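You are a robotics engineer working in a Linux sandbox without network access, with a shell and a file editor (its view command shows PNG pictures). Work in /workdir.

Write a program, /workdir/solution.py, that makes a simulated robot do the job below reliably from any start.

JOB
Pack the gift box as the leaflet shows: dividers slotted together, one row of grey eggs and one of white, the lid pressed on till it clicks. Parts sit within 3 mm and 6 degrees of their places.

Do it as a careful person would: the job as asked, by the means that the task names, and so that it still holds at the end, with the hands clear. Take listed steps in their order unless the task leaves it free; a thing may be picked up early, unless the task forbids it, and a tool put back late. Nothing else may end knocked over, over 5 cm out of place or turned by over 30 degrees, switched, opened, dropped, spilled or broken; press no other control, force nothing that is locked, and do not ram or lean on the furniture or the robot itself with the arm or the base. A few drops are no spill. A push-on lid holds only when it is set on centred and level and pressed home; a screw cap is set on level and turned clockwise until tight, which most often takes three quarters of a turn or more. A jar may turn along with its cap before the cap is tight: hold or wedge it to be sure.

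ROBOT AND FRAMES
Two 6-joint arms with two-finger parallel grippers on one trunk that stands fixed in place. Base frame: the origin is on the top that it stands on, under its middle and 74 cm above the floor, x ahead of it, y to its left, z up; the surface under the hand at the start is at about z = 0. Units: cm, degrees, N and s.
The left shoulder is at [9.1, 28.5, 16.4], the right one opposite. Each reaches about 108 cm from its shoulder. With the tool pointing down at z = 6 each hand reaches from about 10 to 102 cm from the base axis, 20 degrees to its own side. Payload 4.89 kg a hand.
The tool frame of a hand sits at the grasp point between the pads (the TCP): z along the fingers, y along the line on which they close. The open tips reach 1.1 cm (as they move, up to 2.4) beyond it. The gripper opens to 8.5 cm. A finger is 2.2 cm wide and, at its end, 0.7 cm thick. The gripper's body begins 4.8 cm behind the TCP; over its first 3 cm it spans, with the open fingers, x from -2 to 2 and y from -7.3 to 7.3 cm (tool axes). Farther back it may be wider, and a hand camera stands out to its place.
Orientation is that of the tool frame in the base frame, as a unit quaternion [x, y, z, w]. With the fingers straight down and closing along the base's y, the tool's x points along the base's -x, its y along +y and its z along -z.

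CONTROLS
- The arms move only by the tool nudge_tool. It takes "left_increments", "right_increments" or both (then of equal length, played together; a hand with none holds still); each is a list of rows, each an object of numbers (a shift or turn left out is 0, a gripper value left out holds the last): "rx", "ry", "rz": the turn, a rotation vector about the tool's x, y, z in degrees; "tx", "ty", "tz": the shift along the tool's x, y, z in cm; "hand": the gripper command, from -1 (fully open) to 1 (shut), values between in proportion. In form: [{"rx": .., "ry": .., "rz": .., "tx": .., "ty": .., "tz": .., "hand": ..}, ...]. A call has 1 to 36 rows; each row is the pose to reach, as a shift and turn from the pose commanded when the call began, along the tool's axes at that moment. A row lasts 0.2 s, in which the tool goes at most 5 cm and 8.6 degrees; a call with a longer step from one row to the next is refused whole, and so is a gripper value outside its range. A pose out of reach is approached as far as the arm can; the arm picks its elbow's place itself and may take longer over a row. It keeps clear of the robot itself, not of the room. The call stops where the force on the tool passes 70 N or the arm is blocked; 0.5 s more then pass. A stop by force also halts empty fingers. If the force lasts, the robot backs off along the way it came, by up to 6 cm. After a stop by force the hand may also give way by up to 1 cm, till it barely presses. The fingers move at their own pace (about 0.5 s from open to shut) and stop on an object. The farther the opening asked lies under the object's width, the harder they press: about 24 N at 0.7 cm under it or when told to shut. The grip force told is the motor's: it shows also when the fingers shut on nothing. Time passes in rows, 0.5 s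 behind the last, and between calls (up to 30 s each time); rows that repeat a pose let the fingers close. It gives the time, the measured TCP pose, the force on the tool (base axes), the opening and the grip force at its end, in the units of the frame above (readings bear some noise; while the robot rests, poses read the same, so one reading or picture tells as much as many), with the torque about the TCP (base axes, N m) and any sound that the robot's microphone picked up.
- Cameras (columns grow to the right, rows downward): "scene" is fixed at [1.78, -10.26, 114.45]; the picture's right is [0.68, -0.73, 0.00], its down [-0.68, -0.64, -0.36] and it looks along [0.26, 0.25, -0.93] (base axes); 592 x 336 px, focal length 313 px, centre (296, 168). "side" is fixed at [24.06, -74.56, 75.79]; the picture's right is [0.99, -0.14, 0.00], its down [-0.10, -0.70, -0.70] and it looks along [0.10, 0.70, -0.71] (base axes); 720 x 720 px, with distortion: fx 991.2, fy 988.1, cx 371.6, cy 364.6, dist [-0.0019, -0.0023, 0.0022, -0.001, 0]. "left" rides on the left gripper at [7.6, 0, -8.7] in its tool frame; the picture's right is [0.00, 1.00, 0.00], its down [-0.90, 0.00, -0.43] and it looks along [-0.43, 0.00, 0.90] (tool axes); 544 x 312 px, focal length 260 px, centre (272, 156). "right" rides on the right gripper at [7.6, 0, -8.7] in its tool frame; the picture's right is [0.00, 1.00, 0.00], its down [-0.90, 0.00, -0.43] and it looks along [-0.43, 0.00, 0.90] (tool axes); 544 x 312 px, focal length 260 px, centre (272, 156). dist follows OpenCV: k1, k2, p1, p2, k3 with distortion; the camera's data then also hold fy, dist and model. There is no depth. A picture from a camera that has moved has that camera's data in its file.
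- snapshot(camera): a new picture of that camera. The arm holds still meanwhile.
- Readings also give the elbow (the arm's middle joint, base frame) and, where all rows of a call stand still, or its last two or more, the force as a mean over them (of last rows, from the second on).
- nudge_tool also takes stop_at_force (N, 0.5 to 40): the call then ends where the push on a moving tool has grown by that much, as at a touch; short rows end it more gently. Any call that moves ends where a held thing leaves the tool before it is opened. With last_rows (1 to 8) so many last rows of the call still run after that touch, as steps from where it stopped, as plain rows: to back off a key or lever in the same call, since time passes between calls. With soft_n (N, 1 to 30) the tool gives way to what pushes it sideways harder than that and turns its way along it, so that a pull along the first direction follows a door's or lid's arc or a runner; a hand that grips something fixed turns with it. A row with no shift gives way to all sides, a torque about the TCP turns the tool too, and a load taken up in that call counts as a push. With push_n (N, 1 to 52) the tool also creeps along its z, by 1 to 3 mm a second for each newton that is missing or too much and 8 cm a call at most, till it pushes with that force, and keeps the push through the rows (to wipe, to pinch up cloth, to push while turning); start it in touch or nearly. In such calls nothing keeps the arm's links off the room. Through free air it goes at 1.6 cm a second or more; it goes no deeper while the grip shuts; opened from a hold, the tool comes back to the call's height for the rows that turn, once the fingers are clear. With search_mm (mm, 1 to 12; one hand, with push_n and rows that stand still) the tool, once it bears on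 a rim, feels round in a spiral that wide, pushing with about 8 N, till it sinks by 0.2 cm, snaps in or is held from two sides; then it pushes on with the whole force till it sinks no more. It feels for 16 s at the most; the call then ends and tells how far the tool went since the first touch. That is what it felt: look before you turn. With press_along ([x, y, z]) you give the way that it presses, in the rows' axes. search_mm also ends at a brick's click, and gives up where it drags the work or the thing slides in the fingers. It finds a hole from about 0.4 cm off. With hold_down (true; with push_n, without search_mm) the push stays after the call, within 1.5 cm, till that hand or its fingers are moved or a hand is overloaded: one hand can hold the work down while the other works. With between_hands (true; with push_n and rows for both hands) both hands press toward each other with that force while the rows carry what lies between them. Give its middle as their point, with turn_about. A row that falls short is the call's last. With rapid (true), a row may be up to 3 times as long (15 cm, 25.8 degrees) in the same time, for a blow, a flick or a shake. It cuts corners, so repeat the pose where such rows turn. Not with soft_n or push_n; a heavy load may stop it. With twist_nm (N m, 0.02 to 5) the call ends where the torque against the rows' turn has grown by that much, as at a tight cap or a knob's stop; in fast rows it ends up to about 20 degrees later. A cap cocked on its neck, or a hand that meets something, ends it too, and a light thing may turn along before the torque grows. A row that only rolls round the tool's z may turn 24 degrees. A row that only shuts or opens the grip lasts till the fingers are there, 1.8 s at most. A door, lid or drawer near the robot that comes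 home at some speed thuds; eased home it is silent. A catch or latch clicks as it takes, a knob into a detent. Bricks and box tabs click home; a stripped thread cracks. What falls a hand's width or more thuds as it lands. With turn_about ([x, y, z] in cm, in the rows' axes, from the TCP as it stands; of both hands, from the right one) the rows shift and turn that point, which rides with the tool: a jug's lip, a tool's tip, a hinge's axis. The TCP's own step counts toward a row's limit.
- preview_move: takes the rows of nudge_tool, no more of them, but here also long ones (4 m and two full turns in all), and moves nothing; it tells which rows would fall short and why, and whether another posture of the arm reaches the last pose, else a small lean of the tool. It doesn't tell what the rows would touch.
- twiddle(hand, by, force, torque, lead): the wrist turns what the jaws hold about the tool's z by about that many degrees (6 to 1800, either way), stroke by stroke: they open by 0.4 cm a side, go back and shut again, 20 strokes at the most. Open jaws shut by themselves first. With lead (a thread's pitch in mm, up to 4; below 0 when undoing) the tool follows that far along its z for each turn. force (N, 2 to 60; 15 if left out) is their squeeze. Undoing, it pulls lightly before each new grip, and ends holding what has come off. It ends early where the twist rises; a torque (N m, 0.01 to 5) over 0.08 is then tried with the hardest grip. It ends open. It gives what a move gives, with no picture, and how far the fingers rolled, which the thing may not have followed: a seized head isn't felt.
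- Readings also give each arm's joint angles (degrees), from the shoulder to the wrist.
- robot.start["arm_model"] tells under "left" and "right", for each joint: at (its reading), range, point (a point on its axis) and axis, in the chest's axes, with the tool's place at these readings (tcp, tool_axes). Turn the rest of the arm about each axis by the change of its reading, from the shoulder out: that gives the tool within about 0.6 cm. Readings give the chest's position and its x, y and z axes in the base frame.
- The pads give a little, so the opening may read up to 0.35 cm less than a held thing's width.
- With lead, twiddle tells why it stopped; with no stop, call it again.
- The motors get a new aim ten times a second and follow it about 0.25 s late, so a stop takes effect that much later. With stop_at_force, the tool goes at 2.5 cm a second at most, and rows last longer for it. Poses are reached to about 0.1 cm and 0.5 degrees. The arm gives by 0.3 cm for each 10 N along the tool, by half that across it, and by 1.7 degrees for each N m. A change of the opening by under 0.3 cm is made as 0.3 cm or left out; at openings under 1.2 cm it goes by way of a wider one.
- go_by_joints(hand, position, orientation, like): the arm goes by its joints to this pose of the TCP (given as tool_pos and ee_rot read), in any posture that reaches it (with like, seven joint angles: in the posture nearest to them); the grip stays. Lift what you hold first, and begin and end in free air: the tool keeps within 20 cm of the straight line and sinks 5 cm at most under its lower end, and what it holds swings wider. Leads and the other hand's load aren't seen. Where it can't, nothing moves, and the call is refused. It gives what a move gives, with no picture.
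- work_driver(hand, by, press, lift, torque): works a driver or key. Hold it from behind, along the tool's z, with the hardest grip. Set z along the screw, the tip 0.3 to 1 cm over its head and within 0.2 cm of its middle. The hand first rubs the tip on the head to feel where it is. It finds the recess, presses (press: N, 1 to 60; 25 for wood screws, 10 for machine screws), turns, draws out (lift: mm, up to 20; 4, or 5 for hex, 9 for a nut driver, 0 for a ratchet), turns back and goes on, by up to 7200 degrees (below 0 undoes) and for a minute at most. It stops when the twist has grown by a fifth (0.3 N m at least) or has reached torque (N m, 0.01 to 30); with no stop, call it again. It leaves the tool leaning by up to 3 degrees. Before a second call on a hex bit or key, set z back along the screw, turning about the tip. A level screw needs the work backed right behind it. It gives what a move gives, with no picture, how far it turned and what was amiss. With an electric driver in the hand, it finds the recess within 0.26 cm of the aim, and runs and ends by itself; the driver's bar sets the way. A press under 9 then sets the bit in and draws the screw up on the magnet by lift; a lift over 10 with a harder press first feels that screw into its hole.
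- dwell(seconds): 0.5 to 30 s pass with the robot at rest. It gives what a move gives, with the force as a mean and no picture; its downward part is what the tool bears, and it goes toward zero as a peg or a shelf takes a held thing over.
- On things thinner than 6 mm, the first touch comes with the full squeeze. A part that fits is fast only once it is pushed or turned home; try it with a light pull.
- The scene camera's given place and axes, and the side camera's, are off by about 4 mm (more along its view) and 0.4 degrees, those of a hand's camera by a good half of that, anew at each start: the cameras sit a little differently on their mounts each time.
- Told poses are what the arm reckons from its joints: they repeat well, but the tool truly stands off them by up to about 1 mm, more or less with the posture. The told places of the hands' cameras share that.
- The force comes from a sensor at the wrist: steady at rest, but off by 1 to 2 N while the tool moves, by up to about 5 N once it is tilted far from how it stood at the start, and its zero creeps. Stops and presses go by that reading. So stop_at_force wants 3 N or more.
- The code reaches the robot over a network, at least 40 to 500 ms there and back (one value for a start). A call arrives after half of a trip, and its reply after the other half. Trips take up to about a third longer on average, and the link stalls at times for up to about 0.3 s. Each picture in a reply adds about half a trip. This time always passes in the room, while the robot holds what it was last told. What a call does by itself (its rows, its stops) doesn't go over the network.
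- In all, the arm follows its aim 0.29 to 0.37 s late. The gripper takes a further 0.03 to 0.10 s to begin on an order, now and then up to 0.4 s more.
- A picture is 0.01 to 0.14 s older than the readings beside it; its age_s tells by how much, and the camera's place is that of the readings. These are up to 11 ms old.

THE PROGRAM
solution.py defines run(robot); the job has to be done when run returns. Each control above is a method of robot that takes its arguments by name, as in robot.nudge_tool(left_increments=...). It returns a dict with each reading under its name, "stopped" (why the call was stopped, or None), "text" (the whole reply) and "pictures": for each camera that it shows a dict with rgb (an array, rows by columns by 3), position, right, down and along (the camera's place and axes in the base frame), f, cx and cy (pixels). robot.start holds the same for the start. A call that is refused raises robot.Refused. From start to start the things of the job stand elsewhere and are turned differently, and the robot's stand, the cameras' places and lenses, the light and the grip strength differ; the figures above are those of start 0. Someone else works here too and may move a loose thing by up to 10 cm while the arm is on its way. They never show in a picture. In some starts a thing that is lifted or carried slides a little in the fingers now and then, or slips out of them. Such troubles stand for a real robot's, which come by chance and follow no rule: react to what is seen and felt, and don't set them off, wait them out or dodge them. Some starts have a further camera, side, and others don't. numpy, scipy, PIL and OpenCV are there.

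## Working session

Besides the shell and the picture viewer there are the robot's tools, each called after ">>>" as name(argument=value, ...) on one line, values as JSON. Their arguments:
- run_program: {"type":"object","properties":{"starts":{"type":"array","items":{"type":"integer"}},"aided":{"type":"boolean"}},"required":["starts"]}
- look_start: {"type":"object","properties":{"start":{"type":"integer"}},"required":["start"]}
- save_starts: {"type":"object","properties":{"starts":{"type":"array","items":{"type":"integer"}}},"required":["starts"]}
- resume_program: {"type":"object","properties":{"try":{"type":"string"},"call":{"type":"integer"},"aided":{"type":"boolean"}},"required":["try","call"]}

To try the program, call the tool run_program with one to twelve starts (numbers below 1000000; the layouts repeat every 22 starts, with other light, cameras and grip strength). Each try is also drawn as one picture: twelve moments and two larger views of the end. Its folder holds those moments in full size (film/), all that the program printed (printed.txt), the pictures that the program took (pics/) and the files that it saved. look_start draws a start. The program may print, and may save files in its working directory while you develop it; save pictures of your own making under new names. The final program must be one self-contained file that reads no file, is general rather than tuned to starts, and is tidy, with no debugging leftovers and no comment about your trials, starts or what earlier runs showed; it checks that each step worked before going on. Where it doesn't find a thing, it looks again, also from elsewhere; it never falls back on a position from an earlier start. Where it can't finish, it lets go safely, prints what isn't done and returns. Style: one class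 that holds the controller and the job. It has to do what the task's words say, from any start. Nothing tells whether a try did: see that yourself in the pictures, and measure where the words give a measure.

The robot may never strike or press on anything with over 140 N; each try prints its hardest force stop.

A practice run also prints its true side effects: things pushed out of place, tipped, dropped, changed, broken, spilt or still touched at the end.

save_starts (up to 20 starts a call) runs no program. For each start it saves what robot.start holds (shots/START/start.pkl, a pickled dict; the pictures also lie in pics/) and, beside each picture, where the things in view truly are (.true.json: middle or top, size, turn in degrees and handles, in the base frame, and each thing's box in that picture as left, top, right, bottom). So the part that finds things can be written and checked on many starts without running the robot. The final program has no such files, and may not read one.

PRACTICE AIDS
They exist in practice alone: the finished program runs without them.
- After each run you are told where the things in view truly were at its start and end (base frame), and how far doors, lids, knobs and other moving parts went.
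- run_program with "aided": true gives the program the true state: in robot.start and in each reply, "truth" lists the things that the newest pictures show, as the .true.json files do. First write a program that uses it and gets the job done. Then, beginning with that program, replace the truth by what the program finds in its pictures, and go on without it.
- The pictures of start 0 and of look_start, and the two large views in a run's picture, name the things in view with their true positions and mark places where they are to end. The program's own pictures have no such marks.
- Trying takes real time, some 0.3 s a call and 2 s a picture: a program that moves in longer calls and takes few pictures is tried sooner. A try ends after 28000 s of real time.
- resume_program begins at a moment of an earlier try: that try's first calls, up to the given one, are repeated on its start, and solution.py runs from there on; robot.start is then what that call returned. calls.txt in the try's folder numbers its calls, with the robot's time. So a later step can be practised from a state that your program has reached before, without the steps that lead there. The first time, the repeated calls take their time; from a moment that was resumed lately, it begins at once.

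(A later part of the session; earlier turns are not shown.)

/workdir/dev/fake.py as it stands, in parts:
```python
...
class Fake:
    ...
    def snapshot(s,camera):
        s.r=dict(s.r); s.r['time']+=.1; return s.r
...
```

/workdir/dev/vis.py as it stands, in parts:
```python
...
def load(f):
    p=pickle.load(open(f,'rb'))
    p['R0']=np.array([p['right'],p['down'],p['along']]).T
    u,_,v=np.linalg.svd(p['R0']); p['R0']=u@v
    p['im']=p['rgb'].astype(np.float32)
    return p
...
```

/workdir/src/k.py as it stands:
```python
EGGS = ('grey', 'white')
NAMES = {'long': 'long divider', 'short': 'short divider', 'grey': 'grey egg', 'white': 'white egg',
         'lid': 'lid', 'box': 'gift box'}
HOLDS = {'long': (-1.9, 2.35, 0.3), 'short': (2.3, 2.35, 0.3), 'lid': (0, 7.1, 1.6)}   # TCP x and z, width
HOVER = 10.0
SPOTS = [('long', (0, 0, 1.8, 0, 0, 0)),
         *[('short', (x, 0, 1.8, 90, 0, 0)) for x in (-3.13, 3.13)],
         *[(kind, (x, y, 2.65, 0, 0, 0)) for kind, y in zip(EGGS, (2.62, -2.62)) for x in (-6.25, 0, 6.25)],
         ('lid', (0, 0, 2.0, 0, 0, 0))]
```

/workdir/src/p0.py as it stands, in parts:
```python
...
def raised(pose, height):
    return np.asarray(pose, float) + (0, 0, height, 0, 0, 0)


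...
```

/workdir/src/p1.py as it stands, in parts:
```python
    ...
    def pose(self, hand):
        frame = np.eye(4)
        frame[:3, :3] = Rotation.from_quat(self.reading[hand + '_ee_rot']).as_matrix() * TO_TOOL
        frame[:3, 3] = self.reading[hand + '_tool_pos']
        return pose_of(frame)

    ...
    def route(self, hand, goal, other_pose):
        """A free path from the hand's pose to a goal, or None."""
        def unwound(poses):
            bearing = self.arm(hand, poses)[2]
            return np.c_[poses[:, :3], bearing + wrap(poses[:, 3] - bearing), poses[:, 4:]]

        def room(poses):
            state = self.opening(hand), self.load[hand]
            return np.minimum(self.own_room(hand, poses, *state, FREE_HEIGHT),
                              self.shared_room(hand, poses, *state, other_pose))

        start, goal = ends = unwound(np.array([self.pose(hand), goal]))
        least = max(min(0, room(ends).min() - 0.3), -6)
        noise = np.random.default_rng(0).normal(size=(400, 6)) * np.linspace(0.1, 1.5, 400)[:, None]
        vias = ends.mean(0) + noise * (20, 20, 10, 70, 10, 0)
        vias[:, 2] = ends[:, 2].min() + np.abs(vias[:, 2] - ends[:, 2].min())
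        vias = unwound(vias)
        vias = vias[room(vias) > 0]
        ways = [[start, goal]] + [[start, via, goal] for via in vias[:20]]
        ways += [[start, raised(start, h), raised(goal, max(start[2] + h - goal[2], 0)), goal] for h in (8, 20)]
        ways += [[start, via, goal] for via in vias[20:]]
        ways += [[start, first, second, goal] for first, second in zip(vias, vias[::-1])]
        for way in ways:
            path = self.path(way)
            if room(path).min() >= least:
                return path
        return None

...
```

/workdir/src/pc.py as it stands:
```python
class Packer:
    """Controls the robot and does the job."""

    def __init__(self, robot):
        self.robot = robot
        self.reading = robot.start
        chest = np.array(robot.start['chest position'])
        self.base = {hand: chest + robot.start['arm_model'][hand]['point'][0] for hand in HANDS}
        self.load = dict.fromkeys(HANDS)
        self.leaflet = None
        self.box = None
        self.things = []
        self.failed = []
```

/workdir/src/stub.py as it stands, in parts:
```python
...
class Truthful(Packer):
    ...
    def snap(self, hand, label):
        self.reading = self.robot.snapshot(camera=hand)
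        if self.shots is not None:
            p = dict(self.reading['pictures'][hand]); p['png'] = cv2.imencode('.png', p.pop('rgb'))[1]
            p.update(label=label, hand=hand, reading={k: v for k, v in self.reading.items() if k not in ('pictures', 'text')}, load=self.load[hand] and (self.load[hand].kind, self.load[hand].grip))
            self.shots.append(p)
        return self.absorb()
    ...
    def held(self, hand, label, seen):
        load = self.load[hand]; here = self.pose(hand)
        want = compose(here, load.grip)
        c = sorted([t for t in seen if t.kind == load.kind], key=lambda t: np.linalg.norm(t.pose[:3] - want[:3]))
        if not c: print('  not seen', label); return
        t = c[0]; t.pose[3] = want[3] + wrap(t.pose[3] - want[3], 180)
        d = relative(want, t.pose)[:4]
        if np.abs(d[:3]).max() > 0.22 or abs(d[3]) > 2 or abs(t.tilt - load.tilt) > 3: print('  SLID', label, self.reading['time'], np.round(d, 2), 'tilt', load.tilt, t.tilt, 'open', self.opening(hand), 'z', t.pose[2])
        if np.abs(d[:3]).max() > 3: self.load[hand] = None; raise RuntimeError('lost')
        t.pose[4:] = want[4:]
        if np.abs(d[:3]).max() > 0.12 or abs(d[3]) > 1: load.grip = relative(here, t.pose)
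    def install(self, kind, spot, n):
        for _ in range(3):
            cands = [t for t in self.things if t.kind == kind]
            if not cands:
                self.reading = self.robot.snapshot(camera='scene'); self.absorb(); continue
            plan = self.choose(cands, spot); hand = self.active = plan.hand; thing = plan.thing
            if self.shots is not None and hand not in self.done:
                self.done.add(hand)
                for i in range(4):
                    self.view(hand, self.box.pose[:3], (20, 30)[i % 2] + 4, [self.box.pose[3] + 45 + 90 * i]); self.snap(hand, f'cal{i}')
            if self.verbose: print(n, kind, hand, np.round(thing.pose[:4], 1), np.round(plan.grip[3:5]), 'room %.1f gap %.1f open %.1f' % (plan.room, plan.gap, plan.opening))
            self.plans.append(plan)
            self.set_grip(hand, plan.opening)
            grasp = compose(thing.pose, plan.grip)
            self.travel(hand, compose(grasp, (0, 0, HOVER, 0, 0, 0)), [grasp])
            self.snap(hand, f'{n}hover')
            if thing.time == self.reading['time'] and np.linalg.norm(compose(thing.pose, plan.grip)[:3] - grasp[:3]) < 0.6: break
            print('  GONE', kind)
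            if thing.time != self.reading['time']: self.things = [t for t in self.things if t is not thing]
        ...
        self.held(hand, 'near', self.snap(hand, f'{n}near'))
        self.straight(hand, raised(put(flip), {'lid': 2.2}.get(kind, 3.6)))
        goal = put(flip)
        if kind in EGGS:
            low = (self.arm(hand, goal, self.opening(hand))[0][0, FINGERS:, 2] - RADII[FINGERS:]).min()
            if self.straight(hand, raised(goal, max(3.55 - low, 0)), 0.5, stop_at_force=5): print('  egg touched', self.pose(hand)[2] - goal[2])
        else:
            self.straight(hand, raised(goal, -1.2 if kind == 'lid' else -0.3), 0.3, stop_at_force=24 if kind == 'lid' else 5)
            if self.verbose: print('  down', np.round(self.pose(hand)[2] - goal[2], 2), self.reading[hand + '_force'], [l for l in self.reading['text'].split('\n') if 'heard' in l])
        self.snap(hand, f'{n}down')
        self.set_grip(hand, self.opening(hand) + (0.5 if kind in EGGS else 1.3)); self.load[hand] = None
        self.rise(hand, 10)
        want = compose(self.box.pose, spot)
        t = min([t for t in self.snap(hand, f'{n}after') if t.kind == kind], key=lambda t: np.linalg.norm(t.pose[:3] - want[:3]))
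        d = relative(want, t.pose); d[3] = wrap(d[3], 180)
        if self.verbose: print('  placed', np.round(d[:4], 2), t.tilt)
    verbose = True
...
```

```bash
cd /workdir/src; python - <<'E'
s=open('p1.py').read()
s=s.replace("""        ways = [[start, goal]] + [[start, via, goal] for via in vias[:20]]
""","""        x, y = (ends[:, :2] - self.base[hand][:2]).T
        swing = np.linspace(*np.hypot(x, y), 9) * np.exp(1j * np.linspace(*np.arctan2(y, x), 9))
        arc = np.c_[self.base[hand][:2] + np.c_[swing.real, swing.imag], np.linspace(start, goal, 9)[:, 2:]]
        ways = [[start, goal], list(arc)] + [[start, via, goal] for via in vias[:20]]
        ways += [[start, *[np.r_[p[:2], max(h, p[2]), p[3:]] for p in arc], goal] for h in (ends[:, 2].max(), 38)]
""").replace("""        ways += [[start, raised(start, h), raised(goal, max(start[2] + h - goal[2], 0)), goal] for h in (8, 20)]
""","")
open('p1.py','w').write(s)
E
cat p0.py k.py pc.py p1.py p3.py stub.py > ../solution.py; cd ..; (python dev/fake.py $(seq 0 2 39) > /tmp/f1.txt 2>&1 &  python dev/fake.py $(seq 1 2 39) > /tmp/f2.txt 2>&1; wait); cat /tmp/f1.txt /tmp/f2.txt | grep -v opening | sed 's/r0\/0 /. /g'
```

```text
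0 cpu 11 sim 298 . . . . . r-39/0 . . r-64/-12 l0/0
2 cpu 7 sim 264 . . . . . . . . l0/0 l0/0
4 cpu 7 sim 261 . . . . . l0/0 l0/0 . r-64/0 r0/0
6 cpu 7 sim 262 . . . . . . . . . r0/0
8 cpu 6 sim 278 r0/0(r0.4 g0.6) . . . . l0/0 l0/0 l0/0 . r0/0
10 cpu 6 sim 285 . r0/0(r0.3 g0.6) . . . . . . l0/0 l0/0
12 cpu 6 sim 262 . . . . . l0/0 l0/0 l0/0 l0/0 l0/0
14 cpu 6 sim 258 . . . . . l0/0 l0/0 l0/0 r0/-12 r0/0
16 cpu 6 sim 273 . . . . . . . l0/0 l0/0 l0/0
18 cpu 7 sim 303 . . . . . l0/0 l0/0 l0/0 . l0/0
20 cpu 7 sim 255 . . . . . . . . . r0/0
22 cpu 10 sim 298 . . . . . r-39/0 . . r-64/-12 l0/0
24 cpu 7 sim 263 . . . . . . . . l0/0 l0/0
26 cpu 7 sim 262 . . . . . l0/0 l0/0 . r-64/0 r0/0
28 cpu 7 sim 262 . . . . . . . . . r0/0
30 cpu 7 sim 278 r0/0(r0.4 g0.6) . . . . l0/0 l0/0 l0/0 . r0/0
32 cpu 7 sim 284 . r0/0(r0.3 g0.6) . . . . . . l0/0 l0/0
34 cpu 7 sim 262 . . . . . l0/0 l0/0 l0/0 l0/0 l0/0
36 cpu 7 sim 259 . . . . . l0/0 l0/0 l0/0 r0/-12 r0/0
38 cpu 7 sim 274 . . . . . . . l0/0 l0/0 l0/0
1 cpu 7 sim 254 . . . . r20/0 r-19/0 . . . l0/0
3 cpu 7 sim 271 . . . . . . . . r-19/0 l0/0
5 cpu 7 sim 283 . . . . . . . . r40/0 l0/0
7 cpu 7 sim 266 . . . . r0/12 l-89/0 l0/0 l0/0 l0/12 l0/0
9 cpu 7 sim 254 . . . . . l0/0 l0/0 l0/0 l0/0 l0/0
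11 cpu 7 sim 253 . . . . . r-89/0 . . . l0/0(r0.5 g0.6)
13 cpu 6 sim 276 . . . . . . . . . r0/0
15 cpu 6 sim 264 r0/0(r0.2 g0.6) . . . . r0/12 . . . r0/0
17 cpu 6 sim 263 . . . . . l20/36 l0/0 l0/0 l0/0 l0/0
19 cpu 7 sim 231 . . . . . . . . . r0/0
21 cpu 7 sim 262 . . . . . r0/12 . . l0/0 l0/0
23 cpu 6 sim 253 . . . . r20/0 r-19/0 . . . l0/0
25 cpu 6 sim 271 . . . . . . . . r-19/0 l0/0
27 cpu 7 sim 283 . . . . . . . . r40/0 l0/0
29 cpu 7 sim 266 . . . . r0/12 l-89/0 l0/0 l0/0 l0/12 l0/0
31 cpu 7 sim 254 . . . . . l0/0 l0/0 l0/0 l0/0 l0/0
33 cpu 7 sim 253 . . . . . r-89/0 . . . l0/0(r0.5 g0.6)
35 cpu 7 sim 276 . . . . . . . . . r0/0
37 cpu 7 sim 265 r0/0(r0.2 g0.6) . . . . r0/12 . . . r0/0
39 cpu 7 sim 263 . . . . . l20/36 l0/0 l0/0 l0/0 l0/0
```

>>> run_program(starts=[0,1,7,17], aided=true)

```text
start 0: the program crashed; ended at 6 s after 4 calls; force stops 0; side effects: none; picture: runs/007_start0/film.png
truly, at the start (base frame, cm): gift box middle [30.4, 0.1, 1.7], turned 103.0 degrees; long divider middle [48.9, -25.0, 2.4], turned -87.0 degrees; short divider middle [40.5, -25.4, 2.4], turned -87.0 degrees; short divider middle [44.7, -25.2, 2.4], turned -87.0 degrees; grey duck egg middle [34.9, 40.1, 2.3], turned -92.0 degrees; grey duck egg middle [45.5, 26.6, 2.3], turned 21.0 degrees; grey duck egg middle [7.9, 26.6, 2.3], turned 161.0 degrees; white duck egg middle [21.4, 45.3, 2.3], turned -128.0 degrees; white duck egg middle [16.9, 16.0, 2.3], turned 25.0 degrees; white duck egg middle [44.7, 5.4, 2.3], turned 56.0 degrees; clear lid middle [15.2, -26.8, 3.1], turned 163.0 degrees; leaflet middle [64.1, 0.0, 13.3], turned -90.0 degrees; divider stand middle [44.7, -25.2, 1.0], turned -87.0 degrees
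truly, at the end (base frame, cm): gift box middle [30.4, 0.1, 1.7], turned 103.0 degrees; long divider middle [48.9, -25.0, 2.4], turned -87.0 degrees; short divider middle [40.5, -25.4, 2.4], turned -87.0 degrees; short divider middle [44.7, -25.2, 2.4], turned -87.0 degrees; grey duck egg middle [34.9, 40.1, 2.3], turned -92.0 degrees; grey duck egg middle [45.5, 26.6, 2.3], turned 21.0 degrees; grey duck egg middle [7.9, 26.6, 2.3], turned 161.0 degrees; white duck egg middle [21.4, 45.3, 2.3], turned -128.0 degrees; white duck egg middle [16.9, 16.0, 2.3], turned 25.0 degrees; white duck egg middle [44.7, 5.4, 2.3], turned 56.0 degrees; clear lid middle [15.2, -26.8, 3.1], turned 163.0 degrees; leaflet middle [64.1, 0.0, 13.3], turned -90.0 degrees; divider stand middle [44.7, -25.2, 1.0], turned -87.0 degrees
Traceback (most recent call last):
  File "solution.py", line 510, in run
    try: p.pack()
         ~~~~~~^^
  File "solution.py", line 494, in pack
    self.view(hand, (x, y, 0), 48); self.snap(hand, 'survey')
                                    ~~~~~~~~~^^^^^^^^^^^^^^^^
  File "solution.py", line 397, in snap
    return self.absorb()
           ~~~~~~~~~~~^^
  File "solution.py", line 416, in absorb
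    t.pose[3] = old[0].pose[3] + wrap(t.pose[3] - old[0].pose[3], 180); old[0].pose = t.pose; old[0].tilt = t.tilt; old[0].time = self.reading['time']
                                                                                                                                  ~~~~~~~~~~~~^^^^^^^^
KeyError: 'time'

start 1: the program crashed; ended at 6 s after 4 calls; force stops 0; side effects: none; picture: runs/007_start1/film.png
truly, at the start (base frame, cm): gift box middle [28.3, -1.4, 1.7], turned 2.0 degrees; long divider middle [44.3, -29.5, 2.4], turned -90.0 degrees; short divider middle [35.9, -29.5, 2.4], turned -90.0 degrees; short divider middle [40.1, -29.5, 2.4], turned -90.0 degrees; grey duck egg middle [39.9, 25.4, 2.3], turned 89.0 degrees; grey duck egg middle [27.0, 39.6, 2.3], turned 31.0 degrees; grey duck egg middle [10.6, -7.8, 2.3], turned -10.0 degrees; white duck egg middle [43.3, 21.6, 2.3], turned -57.0 degrees; white duck egg middle [44.0, 34.5, 2.3], turned 26.0 degrees; white duck egg middle [36.0, -14.0, 2.3], turned -46.0 degrees; clear lid middle [16.4, -24.7, 3.1], turned -29.0 degrees; leaflet middle [58.6, -2.6, 13.3], turned -89.0 degrees; egg flat middle [27.2, 22.0, 0.6], turned -90.0 degrees; divider stand middle [40.1, -29.5, 1.0], turned -90.0 degrees
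truly, at the end (base frame, cm): gift box middle [28.3, -1.4, 1.7], turned 2.0 degrees; long divider middle [44.3, -29.5, 2.4], turned -90.0 degrees; short divider middle [35.9, -29.5, 2.4], turned -90.0 degrees; short divider middle [40.1, -29.5, 2.4], turned -90.0 degrees; grey duck egg middle [39.9, 25.4, 2.3], turned 89.0 degrees; grey duck egg middle [27.0, 39.6, 2.3], turned 31.0 degrees; grey duck egg middle [10.6, -7.8, 2.3], turned -10.0 degrees; white duck egg middle [43.3, 21.6, 2.3], turned -57.0 degrees; white duck egg middle [44.0, 34.5, 2.3], turned 26.0 degrees; white duck egg middle [36.0, -14.0, 2.3], turned -46.0 degrees; clear lid middle [16.4, -24.7, 3.1], turned -29.0 degrees; leaflet middle [58.6, -2.6, 13.3], turned -89.0 degrees; divider stand middle [40.1, -29.5, 1.0], turned -90.0 degrees
Traceback (most recent call last):
  File "solution.py", line 510, in run
    try: p.pack()
         ~~~~~~^^
  File "solution.py", line 494, in pack
    self.view(hand, (x, y, 0), 48); self.snap(hand, 'survey')
                                    ~~~~~~~~~^^^^^^^^^^^^^^^^
  File "solution.py", line 397, in snap
    return self.absorb()
           ~~~~~~~~~~~^^
  File "solution.py", line 416, in absorb
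    t.pose[3] = old[0].pose[3] + wrap(t.pose[3] - old[0].pose[3], 180); old[0].pose = t.pose; old[0].tilt = t.tilt; old[0].time = self.reading['time']
                                                                                                                                  ~~~~~~~~~~~~^^^^^^^^
KeyError: 'time'

start 7: the program crashed; ended at 6 s after 4 calls; force stops 0; side effects: none; picture: runs/007_start7/film.png
truly, at the start (base frame, cm): gift box middle [24.4, -1.5, 1.7], turned 0.0 degrees; long divider middle [40.1, -23.1, 2.4], turned -77.0 degrees; short divider middle [32.0, -24.9, 2.4], turned -77.0 degrees; short divider middle [36.1, -24.0, 2.4], turned -77.0 degrees; grey duck egg middle [5.0, 9.4, 2.3], turned 174.0 degrees; grey duck egg middle [5.2, 17.8, 2.3], turned -167.0 degrees; grey duck egg middle [22.0, 10.4, 2.3], turned -169.0 degrees; white duck egg middle [-4.6, 20.3, 2.3], turned -81.0 degrees; white duck egg middle [40.2, 5.7, 2.3], turned -169.0 degrees; white duck egg middle [36.8, 19.8, 2.3], turned -60.0 degrees; clear lid middle [7.3, -18.1, 3.1], turned 163.0 degrees; leaflet middle [54.5, 1.0, 13.3], turned -90.0 degrees; divider stand middle [36.1, -24.0, 1.0], turned -77.0 degrees; egg flat middle [22.2, 27.0, 0.6], turned -90.0 degrees
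truly, at the end (base frame, cm): gift box middle [24.4, -1.5, 1.7], turned 0.0 degrees; long divider middle [40.1, -23.1, 2.4], turned -77.0 degrees; short divider middle [32.0, -24.9, 2.4], turned -77.0 degrees; short divider middle [36.1, -24.0, 2.4], turned -77.0 degrees; grey duck egg middle [5.0, 9.4, 2.3], turned 174.0 degrees; grey duck egg middle [5.2, 17.8, 2.3], turned -167.0 degrees; grey duck egg middle [22.0, 10.4, 2.3], turned -169.0 degrees; white duck egg middle [-4.6, 20.3, 2.3], turned -81.0 degrees; white duck egg middle [40.2, 5.7, 2.3], turned -169.0 degrees; white duck egg middle [36.8, 19.8, 2.3], turned -60.0 degrees; clear lid middle [7.3, -18.1, 3.1], turned 163.0 degrees; leaflet middle [54.5, 1.0, 13.3], turned -90.0 degrees; divider stand middle [36.1, -24.0, 1.0], turned -77.0 degrees
Traceback (most recent call last):
  File "solution.py", line 510, in run
    try: p.pack()
         ~~~~~~^^
  File "solution.py", line 494, in pack
    self.view(hand, (x, y, 0), 48); self.snap(hand, 'survey')
                                    ~~~~~~~~~^^^^^^^^^^^^^^^^
  File "solution.py", line 397, in snap
    return self.absorb()
           ~~~~~~~~~~~^^
  File "solution.py", line 416, in absorb
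    t.pose[3] = old[0].pose[3] + wrap(t.pose[3] - old[0].pose[3], 180); old[0].pose = t.pose; old[0].tilt = t.tilt; old[0].time = self.reading['time']
                                                                                                                                  ~~~~~~~~~~~~^^^^^^^^
KeyError: 'time'

start 17: the program crashed; ended at 5 s after 4 calls; force stops 0; side effects: none; picture: runs/007_start17/film.png
truly, at the start (base frame, cm): gift box middle [40.2, 7.3, 1.7], turned 1.0 degrees; long divider middle [42.6, -13.1, 2.4], turned -88.0 degrees; short divider middle [34.2, -13.4, 2.4], turned -88.0 degrees; short divider middle [38.4, -13.2, 2.4], turned -88.0 degrees; grey duck egg middle [15.4, 21.2, 2.3], turned -157.0 degrees; grey duck egg middle [14.8, 51.5, 2.3], turned -12.0 degrees; grey duck egg middle [21.8, 30.7, 2.3], turned 143.0 degrees; white duck egg middle [21.3, 5.9, 2.3], turned -86.0 degrees; white duck egg middle [35.0, 29.3, 2.7], turned 103.0 degrees; white duck egg middle [48.5, 22.9, 2.3], turned -115.0 degrees; clear lid middle [15.0, -11.5, 3.1], turned 106.0 degrees; leaflet middle [64.1, 9.4, 13.3], turned -92.0 degrees; egg flat middle [33.0, 38.5, 0.6], turned -104.0 degrees; divider stand middle [38.4, -13.2, 1.0], turned -88.0 degrees
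truly, at the end (base frame, cm): gift box middle [40.2, 7.3, 1.7], turned 1.0 degrees; long divider middle [42.6, -13.1, 2.4], turned -88.0 degrees; short divider middle [34.2, -13.4, 2.4], turned -88.0 degrees; short divider middle [38.4, -13.2, 2.4], turned -88.0 degrees; grey duck egg middle [15.4, 21.2, 2.3], turned -157.0 degrees; grey duck egg middle [14.8, 51.5, 2.3], turned -12.0 degrees; grey duck egg middle [21.8, 30.7, 2.3], turned 143.0 degrees; white duck egg middle [21.3, 5.9, 2.3], turned -86.0 degrees; white duck egg middle [35.0, 29.3, 2.7], turned 103.0 degrees; white duck egg middle [48.5, 22.9, 2.3], turned -115.0 degrees; clear lid middle [15.0, -11.5, 3.1], turned 106.0 degrees; divider stand middle [38.4, -13.2, 1.0], turned -88.0 degrees; leaflet middle [64.1, 9.4, 13.3], turned -92.0 degrees; egg flat middle [33.0, 38.5, 0.6], turned -104.0 degrees
Traceback (most recent call last):
  File "solution.py", line 510, in run
    try: p.pack()
         ~~~~~~^^
  File "solution.py", line 494, in pack
    self.view(hand, (x, y, 0), 48); self.snap(hand, 'survey')
                                    ~~~~~~~~~^^^^^^^^^^^^^^^^
  File "solution.py", line 397, in snap
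    return self.absorb()
           ~~~~~~~~~~~^^
  File "solution.py", line 416, in absorb
    t.pose[3] = old[0].pose[3] + wrap(t.pose[3] - old[0].pose[3], 180); old[0].pose = t.pose; old[0].tilt = t.tilt; old[0].time = self.reading['time']
                                                                                                                                  ~~~~~~~~~~~~^^^^^^^^
KeyError: 'time'
```

```bash
cd /workdir; python - <<'E'
import pickle
s=pickle.load(open('runs/007_start0/shots.pkl','rb')); print(s[0]['reading'].keys())
s=open('src/stub.py').read()
s=s.replace("self.reading = self.robot.snapshot(camera=hand)","self.reading = {**self.reading, **self.robot.snapshot(camera=hand)}").replace("self.reading = self.robot.snapshot(camera='scene')","self.reading = {**self.reading, **self.robot.snapshot(camera='scene')}")
open('src/stub.py','w').write(s)
E
cd src; cat p0.py k.py pc.py p1.py p3.py stub.py > ../solution.py
```

```text
dict_keys(['stopped', 'taken', 'truth'])
```

>>> run_program(starts=[0], aided=true)

```text
start 0: the program ran to its end; ended at 457 s after 237 calls; force stops 0; side effects: none; picture: runs/008_start0/film.png
truly, at the start (base frame, cm): gift box middle [30.4, 0.1, 1.7], turned 103.0 degrees; long divider middle [48.9, -25.0, 2.4], turned -87.0 degrees; short divider middle [40.5, -25.4, 2.4], turned -87.0 degrees; short divider middle [44.7, -25.2, 2.4], turned -87.0 degrees; grey duck egg middle [34.9, 40.1, 2.3], turned -92.0 degrees; grey duck egg middle [45.5, 26.6, 2.3], turned 21.0 degrees; grey duck egg middle [7.9, 26.6, 2.3], turned 161.0 degrees; white duck egg middle [21.4, 45.3, 2.3], turned -128.0 degrees; white duck egg middle [16.9, 16.0, 2.3], turned 25.0 degrees; white duck egg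 middle [44.7, 5.4, 2.3], turned 56.0 degrees; clear lid middle [15.2, -26.8, 3.1], turned 163.0 degrees; leaflet middle [64.1, 0.0, 13.3], turned -90.0 degrees; divider stand middle [44.7, -25.2, 1.0], turned -87.0 degrees
truly, at the end (base frame, cm): gift box middle [30.4, 0.2, 1.7], turned 103.0 degrees; long divider middle [30.4, 0.2, 1.8], turned -77.0 degrees; short divider middle [31.1, -2.8, 1.8], turned -167.0 degrees; short divider middle [29.7, 3.3, 1.8], turned -167.0 degrees; grey duck egg middle [29.2, -6.5, 2.7], turned -77.0 degrees; grey duck egg middle [27.7, -0.4, 2.7], turned 103.0 degrees; grey duck egg middle [26.3, 5.6, 2.7], turned 99.0 degrees; white duck egg middle [31.6, 6.9, 2.7], turned -77.0 degrees; white duck egg middle [34.4, -5.3, 2.7], turned 103.0 degrees; white duck egg middle [33.0, 0.8, 2.7], turned 103.0 degrees; clear lid middle [30.4, 0.2, 5.1], turned 103.0 degrees; purple lollipop middle [39.4, 85.9, 5.1], turned -90.0 degrees; orange lollipop middle [34.6, 85.9, 5.1], turned -90.0 degrees; red lollipop middle [30.0, 86.1, 5.1], turned -90.0 degrees; red lollipop middle [39.6, 90.9, 5.1], turned -90.0 degrees; yellow lollipop middle [34.8, 90.8, 5.1], turned -90.0 degrees
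0 long right [ 48.9 -25.    2.4 -87. ] [0. 0.] room 1.5 gap 0.6 open 2.3
  down -0.02 [-0.8, 0.1, 0.8] []
  placed [0.02 0.1  0.   0.  ] 0
1 short right [ 40.5 -25.4   2.4 -87. ] [0. 0.] room 1.5 gap 0.6 open 2.3
  down 0.01 [-0.4, -0.1, 0.5] []
  placed [-0.01 -0.05  0.    0.  ] 0
2 short right [ 44.7 -25.2   2.4 -87. ] [0. 0.] room 1.5 gap 0.6 open 2.3
  down 0.0 [0.1, 0.5, 0.0] []
  placed [-0.04 -0.15  0.    0.  ] 0
3 grey right [ 34.9  40.1   2.2 -92. ] [0. 0.] room 1.5 gap 0.6 open 6.5
  placed [-0.01  0.06  0.05  0.  ] 0
4 grey right [45.5 26.6  2.2 21. ] [0. 0.] room 1.5 gap 0.6 open 6.5
  placed [0.   0.05 0.05 0.  ] 0
5 grey right [  7.9  26.6   2.2 161. ] [-40.   0.] room 1.5 gap 0.6 open 6.9
  placed [ 0.03  0.14  0.05 -4.  ] 0
6 white right [16.9 16.   2.2 25. ] [0. 0.] room 1.5 gap 0.6 open 6.5
  placed [-0.01 -0.04  0.05  0.  ] 0
7 white right [44.7  5.4  2.2 56. ] [0. 0.] room 1.5 gap 0.6 open 6.5
  placed [-0.   -0.05  0.05  0.  ] 0
8 white right [  21.4   45.3    2.2 -128. ] [-65. -12.] room 1.5 gap 0.6 open 7.3
  opening 4.9 5.3351605457036335
  placed [ 0.01 -0.06  0.05  0.  ] 0
9 lid left [ 15.2 -26.8   0.  163. ] [0. 0.] room 1.2 gap 0.6 open 3.6
  down -0.0 [0.3, -0.6, -1.8] ['heard: snap']
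  placed [ 0.  0. -0.  0.] 0
```

```bash
cd /workdir; python - <<'E'
s=open('src/stub.py').read()
s=s.replace("if self.verbose: print(n, kind, hand","if 0: print(n, kind, hand")
s=s.replace("if self.verbose: print('  down'","if abs(self.pose(hand)[2] - goal[2]) > 0.12: print(n, '  down'")
s=s.replace("if self.verbose: print('  placed'","if np.abs(d[:3]).max() > 0.22 or abs(d[3]) > 3 or (kind not in EGGS and t.tilt > 2): print(n, kind, '  placed'")
s=s.replace("print('  SLID', label,","print('  SLID', load.kind, label,")
open('src/stub.py','w').write(s)
E
cd src; cat p0.py k.py pc.py p1.py p3.py stub.py > ../solution.py
```

```text
(no output)
```

>>> run_program(starts=[1,3,4,5,7,8,11,17], aided=true)

```text
start 1: the program ran to its end; ended at 336 s after 223 calls; force stops 0; side effects: none; picture: runs/009_start1/film.png
truly, at the start (base frame, cm): gift box middle [28.3, -1.4, 1.7], turned 2.0 degrees; long divider middle [44.3, -29.5, 2.4], turned -90.0 degrees; short divider middle [35.9, -29.5, 2.4], turned -90.0 degrees; short divider middle [40.1, -29.5, 2.4], turned -90.0 degrees; grey duck egg middle [39.9, 25.4, 2.3], turned 89.0 degrees; grey duck egg middle [27.0, 39.6, 2.3], turned 31.0 degrees; grey duck egg middle [10.6, -7.8, 2.3], turned -10.0 degrees; white duck egg middle [43.3, 21.6, 2.3], turned -57.0 degrees; white duck egg middle [44.0, 34.5, 2.3], turned 26.0 degrees; white duck egg middle [36.0, -14.0, 2.3], turned -46.0 degrees; clear lid middle [16.4, -24.7, 3.1], turned -29.0 degrees; leaflet middle [58.6, -2.6, 13.3], turned -89.0 degrees; egg flat middle [27.2, 22.0, 0.6], turned -90.0 degrees; divider stand middle [40.1, -29.5, 1.0], turned -90.0 degrees
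truly, at the end (base frame, cm): gift box middle [28.3, -1.3, 1.7], turned 2.0 degrees; long divider middle [28.4, -1.3, 1.8], turned -178.0 degrees; short divider middle [25.2, -1.4, 1.8], turned -87.0 degrees; short divider middle [31.6, -1.2, 1.8], turned -88.0 degrees; grey duck egg middle [28.2, 1.3, 2.7], turned 2.0 degrees; grey duck egg middle [22.0, 1.0, 2.7], turned 2.0 degrees; grey duck egg middle [34.5, 1.6, 2.7], turned 2.0 degrees; white duck egg middle [22.1, -4.2, 2.7], turned 2.0 degrees; white duck egg middle [28.4, -3.9, 2.7], turned 2.0 degrees; white duck egg middle [34.6, -3.7, 2.7], turned 2.0 degrees; clear lid middle [28.3, -1.3, 5.1], turned 2.0 degrees; purple lollipop middle [34.3, 81.0, 5.1], turned -90.0 degrees; orange lollipop middle [29.5, 81.0, 5.1], turned -90.0 degrees; red lollipop middle [34.5, 85.9, 5.1], turned -90.0 degrees; yellow lollipop middle [29.7, 85.9, 5.1], turned -90.0 degrees
SETBACK the right camera cannot get there
SETBACK the left camera cannot get there

start 3: the program ran to its end; ended at 426 s after 249 calls; force stops 0; side effects: none; picture: runs/009_start3/film.png
truly, at the start (base frame, cm): gift box middle [33.4, -4.1, 1.7], turned 178.0 degrees; long divider middle [49.0, -31.8, 2.4], turned -88.0 degrees; short divider middle [40.6, -32.1, 2.4], turned -88.0 degrees; short divider middle [44.8, -32.0, 2.4], turned -88.0 degrees; grey duck egg middle [11.9, 23.1, 2.3], turned 127.0 degrees; grey duck egg middle [43.3, 35.4, 2.3], turned 123.0 degrees; grey duck egg middle [18.7, 3.2, 2.3], turned 86.0 degrees; white duck egg middle [47.5, 6.7, 2.3], turned -17.0 degrees; white duck egg middle [10.9, 8.5, 2.3], turned -77.0 degrees; white duck egg middle [33.5, -25.0, 2.3], turned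 -6.0 degrees; clear lid middle [25.4, -40.1, 3.1], turned -40.0 degrees; leaflet middle [63.7, -7.1, 13.3], turned -93.0 degrees; divider stand middle [44.8, -32.0, 1.0], turned -88.0 degrees; egg flat middle [32.2, 17.0, 0.6], turned -90.0 degrees
truly, at the end (base frame, cm): gift box middle [33.4, -4.2, 1.7], turned 178.0 degrees; long divider middle [33.4, -4.2, 1.8], turned -1.0 degrees; short divider middle [36.5, -4.3, 1.8], turned -92.0 degrees; short divider middle [30.2, -4.2, 1.8], turned -92.0 degrees; grey duck egg middle [39.7, -7.1, 2.7], turned 178.0 degrees; grey duck egg middle [27.0, -6.7, 2.7], turned 180.0 degrees; grey duck egg middle [33.3, -6.8, 2.7], turned -2.0 degrees; white duck egg middle [39.7, -1.7, 2.7], turned -2.0 degrees; white duck egg middle [27.1, -1.4, 2.7], turned -2.0 degrees; white duck egg middle [33.4, -1.6, 2.7], turned -2.0 degrees; clear lid middle [33.4, -4.2, 5.1], turned -2.0 degrees; purple lollipop middle [39.4, 75.9, 5.1], turned -90.0 degrees; orange lollipop middle [34.6, 75.9, 5.1], turned -90.0 degrees; red lollipop middle [39.6, 80.9, 5.1], turned -90.0 degrees; red lollipop middle [30.0, 76.1, 5.1], turned -90.0 degrees; yellow lollipop middle [34.8, 80.8, 5.1], turned -90.0 degrees
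SETBACK the right camera cannot get there
NEW 42.0 long [ 49.  -31.8   2.4 -88. ] 0
  SLID long lifted 42.0 [ 0.02  0.   -7.45  0.  ] tilt 0 0 open 0.0 z 2.4
SETBACK lost
  SLID grey lifted 200.4 [-0.01 -0.04 -0.55  0.  ] tilt 0 0 open 4.33 z 9.6
SETBACK an arm was stopped on its way
NEW 204.8 grey [ 39.4   31.2    2.25 136.  ] 90
SETBACK the left camera cannot get there

start 4: the program ran to its end; ended at 397 s after 229 calls; force stops 0; side effects: none; picture: runs/009_start4/film.png
truly, at the start (base frame, cm): gift box middle [32.9, -3.8, 1.7], turned -88.0 degrees; long divider middle [48.7, -21.2, 2.4], turned -75.0 degrees; short divider middle [40.6, -23.5, 2.4], turned -75.0 degrees; short divider middle [44.7, -22.4, 2.4], turned -75.0 degrees; grey duck egg middle [19.4, 0.9, 2.3], turned 96.0 degrees; grey duck egg middle [45.6, 11.1, 2.3], turned -59.0 degrees; grey duck egg middle [32.7, 46.7, 2.3], turned -81.0 degrees; white duck egg middle [9.9, 17.6, 2.3], turned -168.0 degrees; white duck egg middle [11.1, 6.9, 2.3], turned -62.0 degrees; white duck egg middle [46.2, -0.2, 2.3], turned -105.0 degrees; clear lid middle [10.0, -16.5, 3.1], turned 28.0 degrees; leaflet middle [63.2, 0.8, 13.3], turned -90.0 degrees; divider stand middle [44.7, -22.4, 1.0], turned -75.0 degrees; egg flat middle [32.2, 27.0, 0.6], turned -90.0 degrees
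truly, at the end (base frame, cm): gift box middle [32.9, -3.9, 1.7], turned -88.0 degrees; long divider middle [32.9, -3.9, 3.3], turned -88.0 degrees; short divider middle [32.8, -0.8, 2.7], turned 1.0 degrees; short divider middle [33.0, -7.0, 3.7], turned 3.0 degrees; grey duck egg middle [35.3, 2.4, 2.7], turned 92.0 degrees; grey duck egg middle [35.5, -3.7, 2.7], turned -89.0 degrees; grey duck egg middle [35.8, -10.0, 2.7], turned -89.0 degrees; white duck egg middle [30.3, -3.9, 2.7], turned -89.0 degrees; white duck egg middle [30.5, -10.3, 2.7], turned 91.0 degrees; white duck egg middle [30.0, 2.3, 2.7], turned -88.0 degrees; clear lid middle [32.9, -3.8, 5.5], turned 92.0 degrees
0   down 2.48 [0.5, 0.3, -0.3] []
0 long   placed [0.  0.  1.5 1. ] 9
1   down 1.42 [0.0, 0.3, -0.3] []
1 short   placed [ 0.   -0.23  0.9   0.  ] 9
2   down 2.47 [-0.2, 0.0, -0.2] []
2 short   placed [-0.01 -0.07  1.9  -1.  ] 9
  egg touched 1.3200000000000003
  egg touched 2.42
SETBACK the left camera cannot get there
  egg touched 3.3899999999999997
  egg touched 1.38
  egg touched 2.37
  opening 4.88 5.3351605457036335
  egg touched 2.380000000000001
9   down 0.32 [-0.2, 2.6, 1.5] []
9 lid   placed [-0.1  0.   0.4  0. ] 2

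start 5: the program ran to its end; ended at 501 s after 279 calls; force stops 0; side effects: none; picture: runs/009_start5/film.png
truly, at the start (base frame, cm): gift box middle [25.4, -12.9, 1.7], turned -156.0 degrees; long divider middle [44.7, -35.2, 2.4], turned -79.0 degrees; short divider middle [36.5, -36.7, 2.4], turned -79.0 degrees; short divider middle [40.6, -36.0, 2.4], turned -79.0 degrees; grey duck egg middle [14.7, 15.9, 2.3], turned -61.0 degrees; grey duck egg middle [28.5, 9.5, 2.7], turned -90.0 degrees; grey duck egg middle [40.0, 34.7, 2.3], turned 100.0 degrees; white duck egg middle [48.8, 16.3, 2.3], turned -112.0 degrees; white duck egg middle [18.3, 29.9, 2.3], turned 49.0 degrees; white duck egg middle [43.8, -9.7, 2.3], turned -20.0 degrees; clear lid middle [23.5, -38.7, 3.1], turned -89.0 degrees; leaflet middle [62.5, -10.6, 13.3], turned -87.0 degrees; divider stand middle [40.6, -36.0, 1.0], turned -79.0 degrees; egg flat middle [32.2, 17.0, 0.6], turned -90.0 degrees
truly, at the end (base frame, cm): gift box middle [25.3, -12.9, 1.7], turned -156.0 degrees; long divider middle [25.3, -12.9, 1.8], turned -156.0 degrees; short divider middle [31.4, -23.2, 0.2], turned -67.0 degrees; short divider middle [28.2, -11.6, 1.8], turned -66.0 degrees; grey duck egg middle [32.0, -12.8, 2.7], turned 24.0 degrees; grey duck egg middle [20.6, -17.9, 2.7], turned 25.0 degrees; grey duck egg middle [26.3, -15.3, 2.7], turned 24.0 degrees; white duck egg middle [29.9, -7.9, 2.7], turned -156.0 degrees; white duck egg middle [18.5, -13.0, 2.7], turned 24.0 degrees; white duck egg middle [24.3, -10.5, 2.7], turned 24.0 degrees; clear lid middle [25.3, -12.9, 5.1], turned -156.0 degrees; purple lollipop middle [39.4, 75.9, 5.1], turned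 -90.0 degrees; orange lollipop middle [34.6, 75.9, 5.1], turned -90.0 degrees; red lollipop middle [39.6, 80.9, 5.1], turned -90.0 degrees; red lollipop middle [30.0, 76.1, 5.1], turned -90.0 degrees; yellow lollipop middle [34.8, 80.8, 5.1], turned -90.0 degrees
  SLID long lifted 62.2 [-0.02 -0.05 -0.38  0.  ] tilt 0 3 open 0.27 z 10.0
0   down 0.4 [-0.5, -0.2, -0.3] []
SETBACK an arm was stopped on its way
NEW 109.9 short [ 31.5 -23.3   0.2 -66. ] 90
  SLID short over 127.4 [ 0.01 -0.01 -0.28  0.05] tilt 0 3 open 0.27 z 8.5
1   down 0.2 [-0.1, -0.3, -0.5] []
  touched [ 0.03450572 -0.05884545  0.16       -0.42709295  0.0034347  -0.41296944]
  SLID short gripped 149.5 [-0.03 -0.31  0.   -1.  ] tilt 90 90 open 0.0 z 0.2
NEW 152.2 short [ 31.2 -23.4   0.2 -67. ] 90
  SLID short lifted 152.2 [ 0.03 -0.04 -8.01  0.  ] tilt 90 90 open 0.0 z 0.2
SETBACK lost
  touched [ 0.0013184  -0.04283884  0.13        0.09733078 -0.3808775  -0.16056521]
NEW 168.4 short [ 31.1 -23.4   0.2 -68. ] 90
  SLID short lifted 168.4 [-0.02  0.02 -8.    0.  ] tilt 90 90 open 0.0 z 0.2
SETBACK lost
  touched [ 0.02840484 -0.02747713  0.15        0.17501807  0.15901099  0.03116074]
  SLID short gripped 181.9 [-0.07  0.35  0.    1.  ] tilt 90 90 open 0.0 z 0.2
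NEW 183.5 short [ 31.4 -23.2   0.2 -67. ] 90
  SLID short lifted 183.5 [ 0.01  0.02 -2.57  0.  ] tilt 90 90 open 0.0 z 0.2
  SLID short over 186.1 [ 0.01  6.33 -7.02  0.08] tilt 90 0 open 0.0 z 1.8
SETBACK lost
NEW 240.9 grey [ 28.5   9.4   2.7 -90. ] 0
  SLID grey lifted 240.9 [ 0.03 -0.06 -7.96 -0.  ] tilt 0 0 open 0.0 z 2.7
SETBACK lost
  SLID grey over 300.2 [ 0.03 -0.   -0.36  0.25] tilt 0 0 open 4.28 z 9.3
  SLID white over 407.8 [-0.11 -0.05 -0.2   8.02] tilt 0 1 open 4.44 z 9.4
  SLID lid over 481.2 [ 0.04 -0.02 -0.41 -0.14] tilt 0 0 open 1.6 z 7.0

start 7: the program ran to its end; ended at 409 s after 243 calls; force stops 0; side effects: none; picture: runs/009_start7/film.png
truly, at the start (base frame, cm): gift box middle [24.4, -1.5, 1.7], turned 0.0 degrees; long divider middle [40.1, -23.1, 2.4], turned -77.0 degrees; short divider middle [32.0, -24.9, 2.4], turned -77.0 degrees; short divider middle [36.1, -24.0, 2.4], turned -77.0 degrees; grey duck egg middle [5.0, 9.4, 2.3], turned 174.0 degrees; grey duck egg middle [5.2, 17.8, 2.3], turned -167.0 degrees; grey duck egg middle [22.0, 10.4, 2.3], turned -169.0 degrees; white duck egg middle [-4.6, 20.3, 2.3], turned -81.0 degrees; white duck egg middle [40.2, 5.7, 2.3], turned -169.0 degrees; white duck egg middle [36.8, 19.8, 2.3], turned -60.0 degrees; clear lid middle [7.3, -18.1, 3.1], turned 163.0 degrees; leaflet middle [54.5, 1.0, 13.3], turned -90.0 degrees; divider stand middle [36.1, -24.0, 1.0], turned -77.0 degrees; egg flat middle [22.2, 27.0, 0.6], turned -90.0 degrees
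truly, at the end (base frame, cm): gift box middle [24.4, -1.5, 1.7], turned 0.0 degrees; long divider middle [24.4, -1.5, 1.8], turned 0.0 degrees; short divider middle [21.3, -1.4, 1.8], turned -90.0 degrees; short divider middle [27.5, -1.5, 1.8], turned -90.0 degrees; grey duck egg middle [30.8, 1.2, 2.7], turned -180.0 degrees; grey duck egg middle [24.5, 1.2, 2.7], turned -180.0 degrees; grey duck egg middle [18.3, 1.1, 2.7], turned 179.0 degrees; white duck egg middle [30.7, -4.1, 2.7], turned 1.0 degrees; white duck egg middle [18.3, -4.2, 2.7], turned -179.0 degrees; white duck egg middle [24.3, -4.2, 2.7], turned 0.0 degrees; clear lid middle [24.4, -1.5, 5.1], turned -180.0 degrees
SETBACK the right camera cannot get there
  SLID short over 112.3 [ 0.05  0.03 -0.33 -0.25] tilt 0 4 open 0.28 z 8.5
  SLID short near 114.3 [-0.02 -0.06  0.12  0.08] tilt 0 4 open 0.28 z 5.5
2   down 0.35 [0.7, 0.2, -1.2] []
2 short   placed [0.   0.03 0.2  0.  ] 3
  SLID white over 326.9 [-0.11 -0.06 -0.54 -0.05] tilt 0 0 open 4.36 z 9.2
  opening 0.0 1.6
NEW 355.0 lid [  0.2 -17.9   0.  162. ] 0
  SLID lid gripped 355.0 [ 6.85  1.88  0.   -1.  ] tilt 0 0 open 0.0 z 0.0
SETBACK lost
  SLID lid over 389.4 [-0.    0.02 -0.47 -0.3 ] tilt 0 0 open 1.59 z 7.0

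start 8: the program ran to its end; ended at 388 s after 234 calls; force stops 0; side effects: none; picture: runs/009_start8/film.png
truly, at the start (base frame, cm): gift box middle [22.5, 4.4, 1.7], turned 114.0 degrees; long divider middle [48.4, -14.0, 2.4], turned -90.0 degrees; short divider middle [40.0, -14.0, 2.4], turned -90.0 degrees; short divider middle [44.2, -14.0, 2.4], turned -90.0 degrees; grey duck egg middle [36.6, 45.1, 2.7], turned 144.0 degrees; grey duck egg middle [36.5, 29.8, 2.7], turned -146.0 degrees; grey duck egg middle [47.2, 34.4, 2.3], turned 170.0 degrees; white duck egg middle [39.3, 18.1, 2.3], turned -26.0 degrees; white duck egg middle [9.4, 25.0, 2.3], turned -86.0 degrees; white duck egg middle [44.2, 2.7, 2.3], turned -49.0 degrees; clear lid middle [19.8, -20.3, 3.1], turned 81.0 degrees; leaflet middle [61.6, 7.1, 13.3], turned -90.0 degrees; divider stand middle [44.2, -14.0, 1.0], turned -90.0 degrees; egg flat middle [32.2, 37.0, 0.6], turned -90.0 degrees
truly, at the end (base frame, cm): gift box middle [22.5, 4.5, 1.7], turned 114.0 degrees; long divider middle [22.5, 4.5, 1.8], turned -66.0 degrees; short divider middle [23.8, 1.7, 1.8], turned -156.0 degrees; short divider middle [21.2, 7.4, 1.8], turned -154.0 degrees; grey duck egg middle [17.6, 8.9, 2.7], turned 114.0 degrees; grey duck egg middle [22.7, -2.0, 2.7], turned -66.0 degrees; grey duck egg middle [20.0, 3.6, 2.7], turned 115.0 degrees; white duck egg middle [27.5, 0.1, 2.7], turned -66.0 degrees; white duck egg middle [22.3, 11.3, 2.7], turned -66.0 degrees; white duck egg middle [24.9, 5.6, 2.7], turned -66.0 degrees; clear lid middle [22.5, 4.5, 5.1], turned 114.0 degrees; lollipop block middle [32.2, 98.5, 1.3], turned -90.0 degrees
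  SLID long over 64.6 [ 0.06 -0.04 -0.35  0.24] tilt 0 2 open 0.29 z 8.4
0   down -0.15 [0.8, 0.5, 0.7] []
2   down 0.47 [1.0, 0.1, -0.9] []
2 short   placed [ 0.01 -0.05  0.5   0.  ] 3
  SLID grey over 176.7 [-0.04  0.03 -0.84 -0.02] tilt 5 7 open 4.23 z 8.8
3 grey   placed [ 0.19 -0.25  0.05  0.  ] 0
5 grey   placed [-0.32 -0.12  0.05 -1.  ] 0

start 11: the program ran to its end; ended at 398 s after 239 calls; force stops 0; side effects: none; picture: runs/009_start11/film.png
truly, at the start (base frame, cm): gift box middle [26.2, -5.0, 1.7], turned -90.0 degrees; long divider middle [42.2, -30.2, 2.4], turned -73.0 degrees; short divider middle [34.2, -32.6, 2.4], turned -73.0 degrees; short divider middle [38.2, -31.4, 2.4], turned -73.0 degrees; grey duck egg middle [46.7, 26.1, 2.3], turned 111.0 degrees; grey duck egg middle [13.1, -1.1, 2.3], turned 82.0 degrees; grey duck egg middle [39.6, 40.2, 2.3], turned 172.0 degrees; white duck egg middle [39.9, 4.1, 2.3], turned 67.0 degrees; white duck egg middle [17.1, 12.2, 2.3], turned 89.0 degrees; white duck egg middle [37.9, -9.5, 2.3], turned -84.0 degrees; clear lid middle [22.6, -38.6, 3.1], turned 84.0 degrees; divider stand middle [38.2, -31.4, 1.0], turned -73.0 degrees; leaflet middle [56.6, -2.1, 13.3], turned -90.0 degrees; egg flat middle [27.2, 22.0, 0.6], turned -90.0 degrees
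truly, at the end (base frame, cm): gift box middle [26.3, -5.0, 1.7], turned -91.0 degrees; long divider middle [26.3, -4.9, 1.8], turned -91.0 degrees; short divider middle [26.4, -1.8, 1.8], turned -1.0 degrees; short divider middle [26.3, -8.1, 1.8], turned -1.0 degrees; grey duck egg middle [29.2, 1.2, 2.7], turned 89.0 degrees; grey duck egg middle [28.9, -11.5, 2.7], turned 89.0 degrees; grey duck egg middle [29.0, -5.0, 2.7], turned 89.0 degrees; white duck egg middle [23.8, 1.4, 2.7], turned 89.0 degrees; white duck egg middle [23.6, -4.9, 2.7], turned 89.0 degrees; white duck egg middle [23.5, -11.1, 2.7], turned -91.0 degrees; clear lid middle [26.3, -5.0, 5.1], turned 89.0 degrees; purple lollipop middle [34.4, 80.9, 5.1], turned -90.0 degrees
SETBACK the right camera cannot get there
SETBACK an arm was stopped on its way
NEW 63.6 long [ 38.  -23.3   2.1 -78. ] 4
0   down 1.16 [0.2, 0.1, -0.9] []
0 long   placed [ 0.  0.  1. -1.] 4
  SLID short over 110.0 [-0.05  0.01 -0.23 -0.07] tilt 0 4 open 0.28 z 8.5
  SLID short near 112.2 [ 0.01 -0.03 -0.06 -0.  ] tilt 0 4 open 0.28 z 5.4
1   down 1.01 [0.1, -0.6, -0.6] []
1 short   placed [0.04 0.07 0.6  1.  ] 4
SETBACK the left camera cannot get there

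start 17: the program ran to its end; ended at 368 s after 229 calls; force stops 0; side effects: none; picture: runs/009_start17/film.png
truly, at the start (base frame, cm): gift box middle [40.2, 7.3, 1.7], turned 1.0 degrees; long divider middle [42.6, -13.1, 2.4], turned -88.0 degrees; short divider middle [34.2, -13.4, 2.4], turned -88.0 degrees; short divider middle [38.4, -13.2, 2.4], turned -88.0 degrees; grey duck egg middle [15.4, 21.2, 2.3], turned -157.0 degrees; grey duck egg middle [14.8, 51.5, 2.3], turned -12.0 degrees; grey duck egg middle [21.8, 30.7, 2.3], turned 143.0 degrees; white duck egg middle [21.3, 5.9, 2.3], turned -86.0 degrees; white duck egg middle [35.0, 29.3, 2.7], turned 103.0 degrees; white duck egg middle [48.5, 22.9, 2.3], turned -115.0 degrees; clear lid middle [15.0, -11.5, 3.1], turned 106.0 degrees; leaflet middle [64.1, 9.4, 13.3], turned -92.0 degrees; egg flat middle [33.0, 38.5, 0.6], turned -104.0 degrees; divider stand middle [38.4, -13.2, 1.0], turned -88.0 degrees
truly, at the end (base frame, cm): gift box middle [40.2, 7.4, 1.7], turned 1.0 degrees; long divider middle [40.2, 7.4, 1.8], turned 1.0 degrees; short divider middle [37.1, 7.3, 1.8], turned -89.0 degrees; short divider middle [43.4, 7.4, 1.8], turned -89.0 degrees; grey duck egg middle [34.0, 10.0, 2.7], turned -179.0 degrees; grey duck egg middle [46.5, 10.2, 2.7], turned 1.0 degrees; grey duck egg middle [40.3, 10.1, 2.7], turned -179.0 degrees; white duck egg middle [34.1, 4.7, 2.7], turned 2.0 degrees; white duck egg middle [40.3, 4.7, 2.7], turned -179.0 degrees; white duck egg middle [46.5, 4.9, 2.7], turned -179.0 degrees; clear lid middle [40.2, 7.4, 5.1], turned -179.0 degrees; purple lollipop middle [39.4, 95.9, 5.1], turned -90.0 degrees; orange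 lollipop middle [34.6, 95.9, 5.1], turned -90.0 degrees
SETBACK the right camera cannot get there
```

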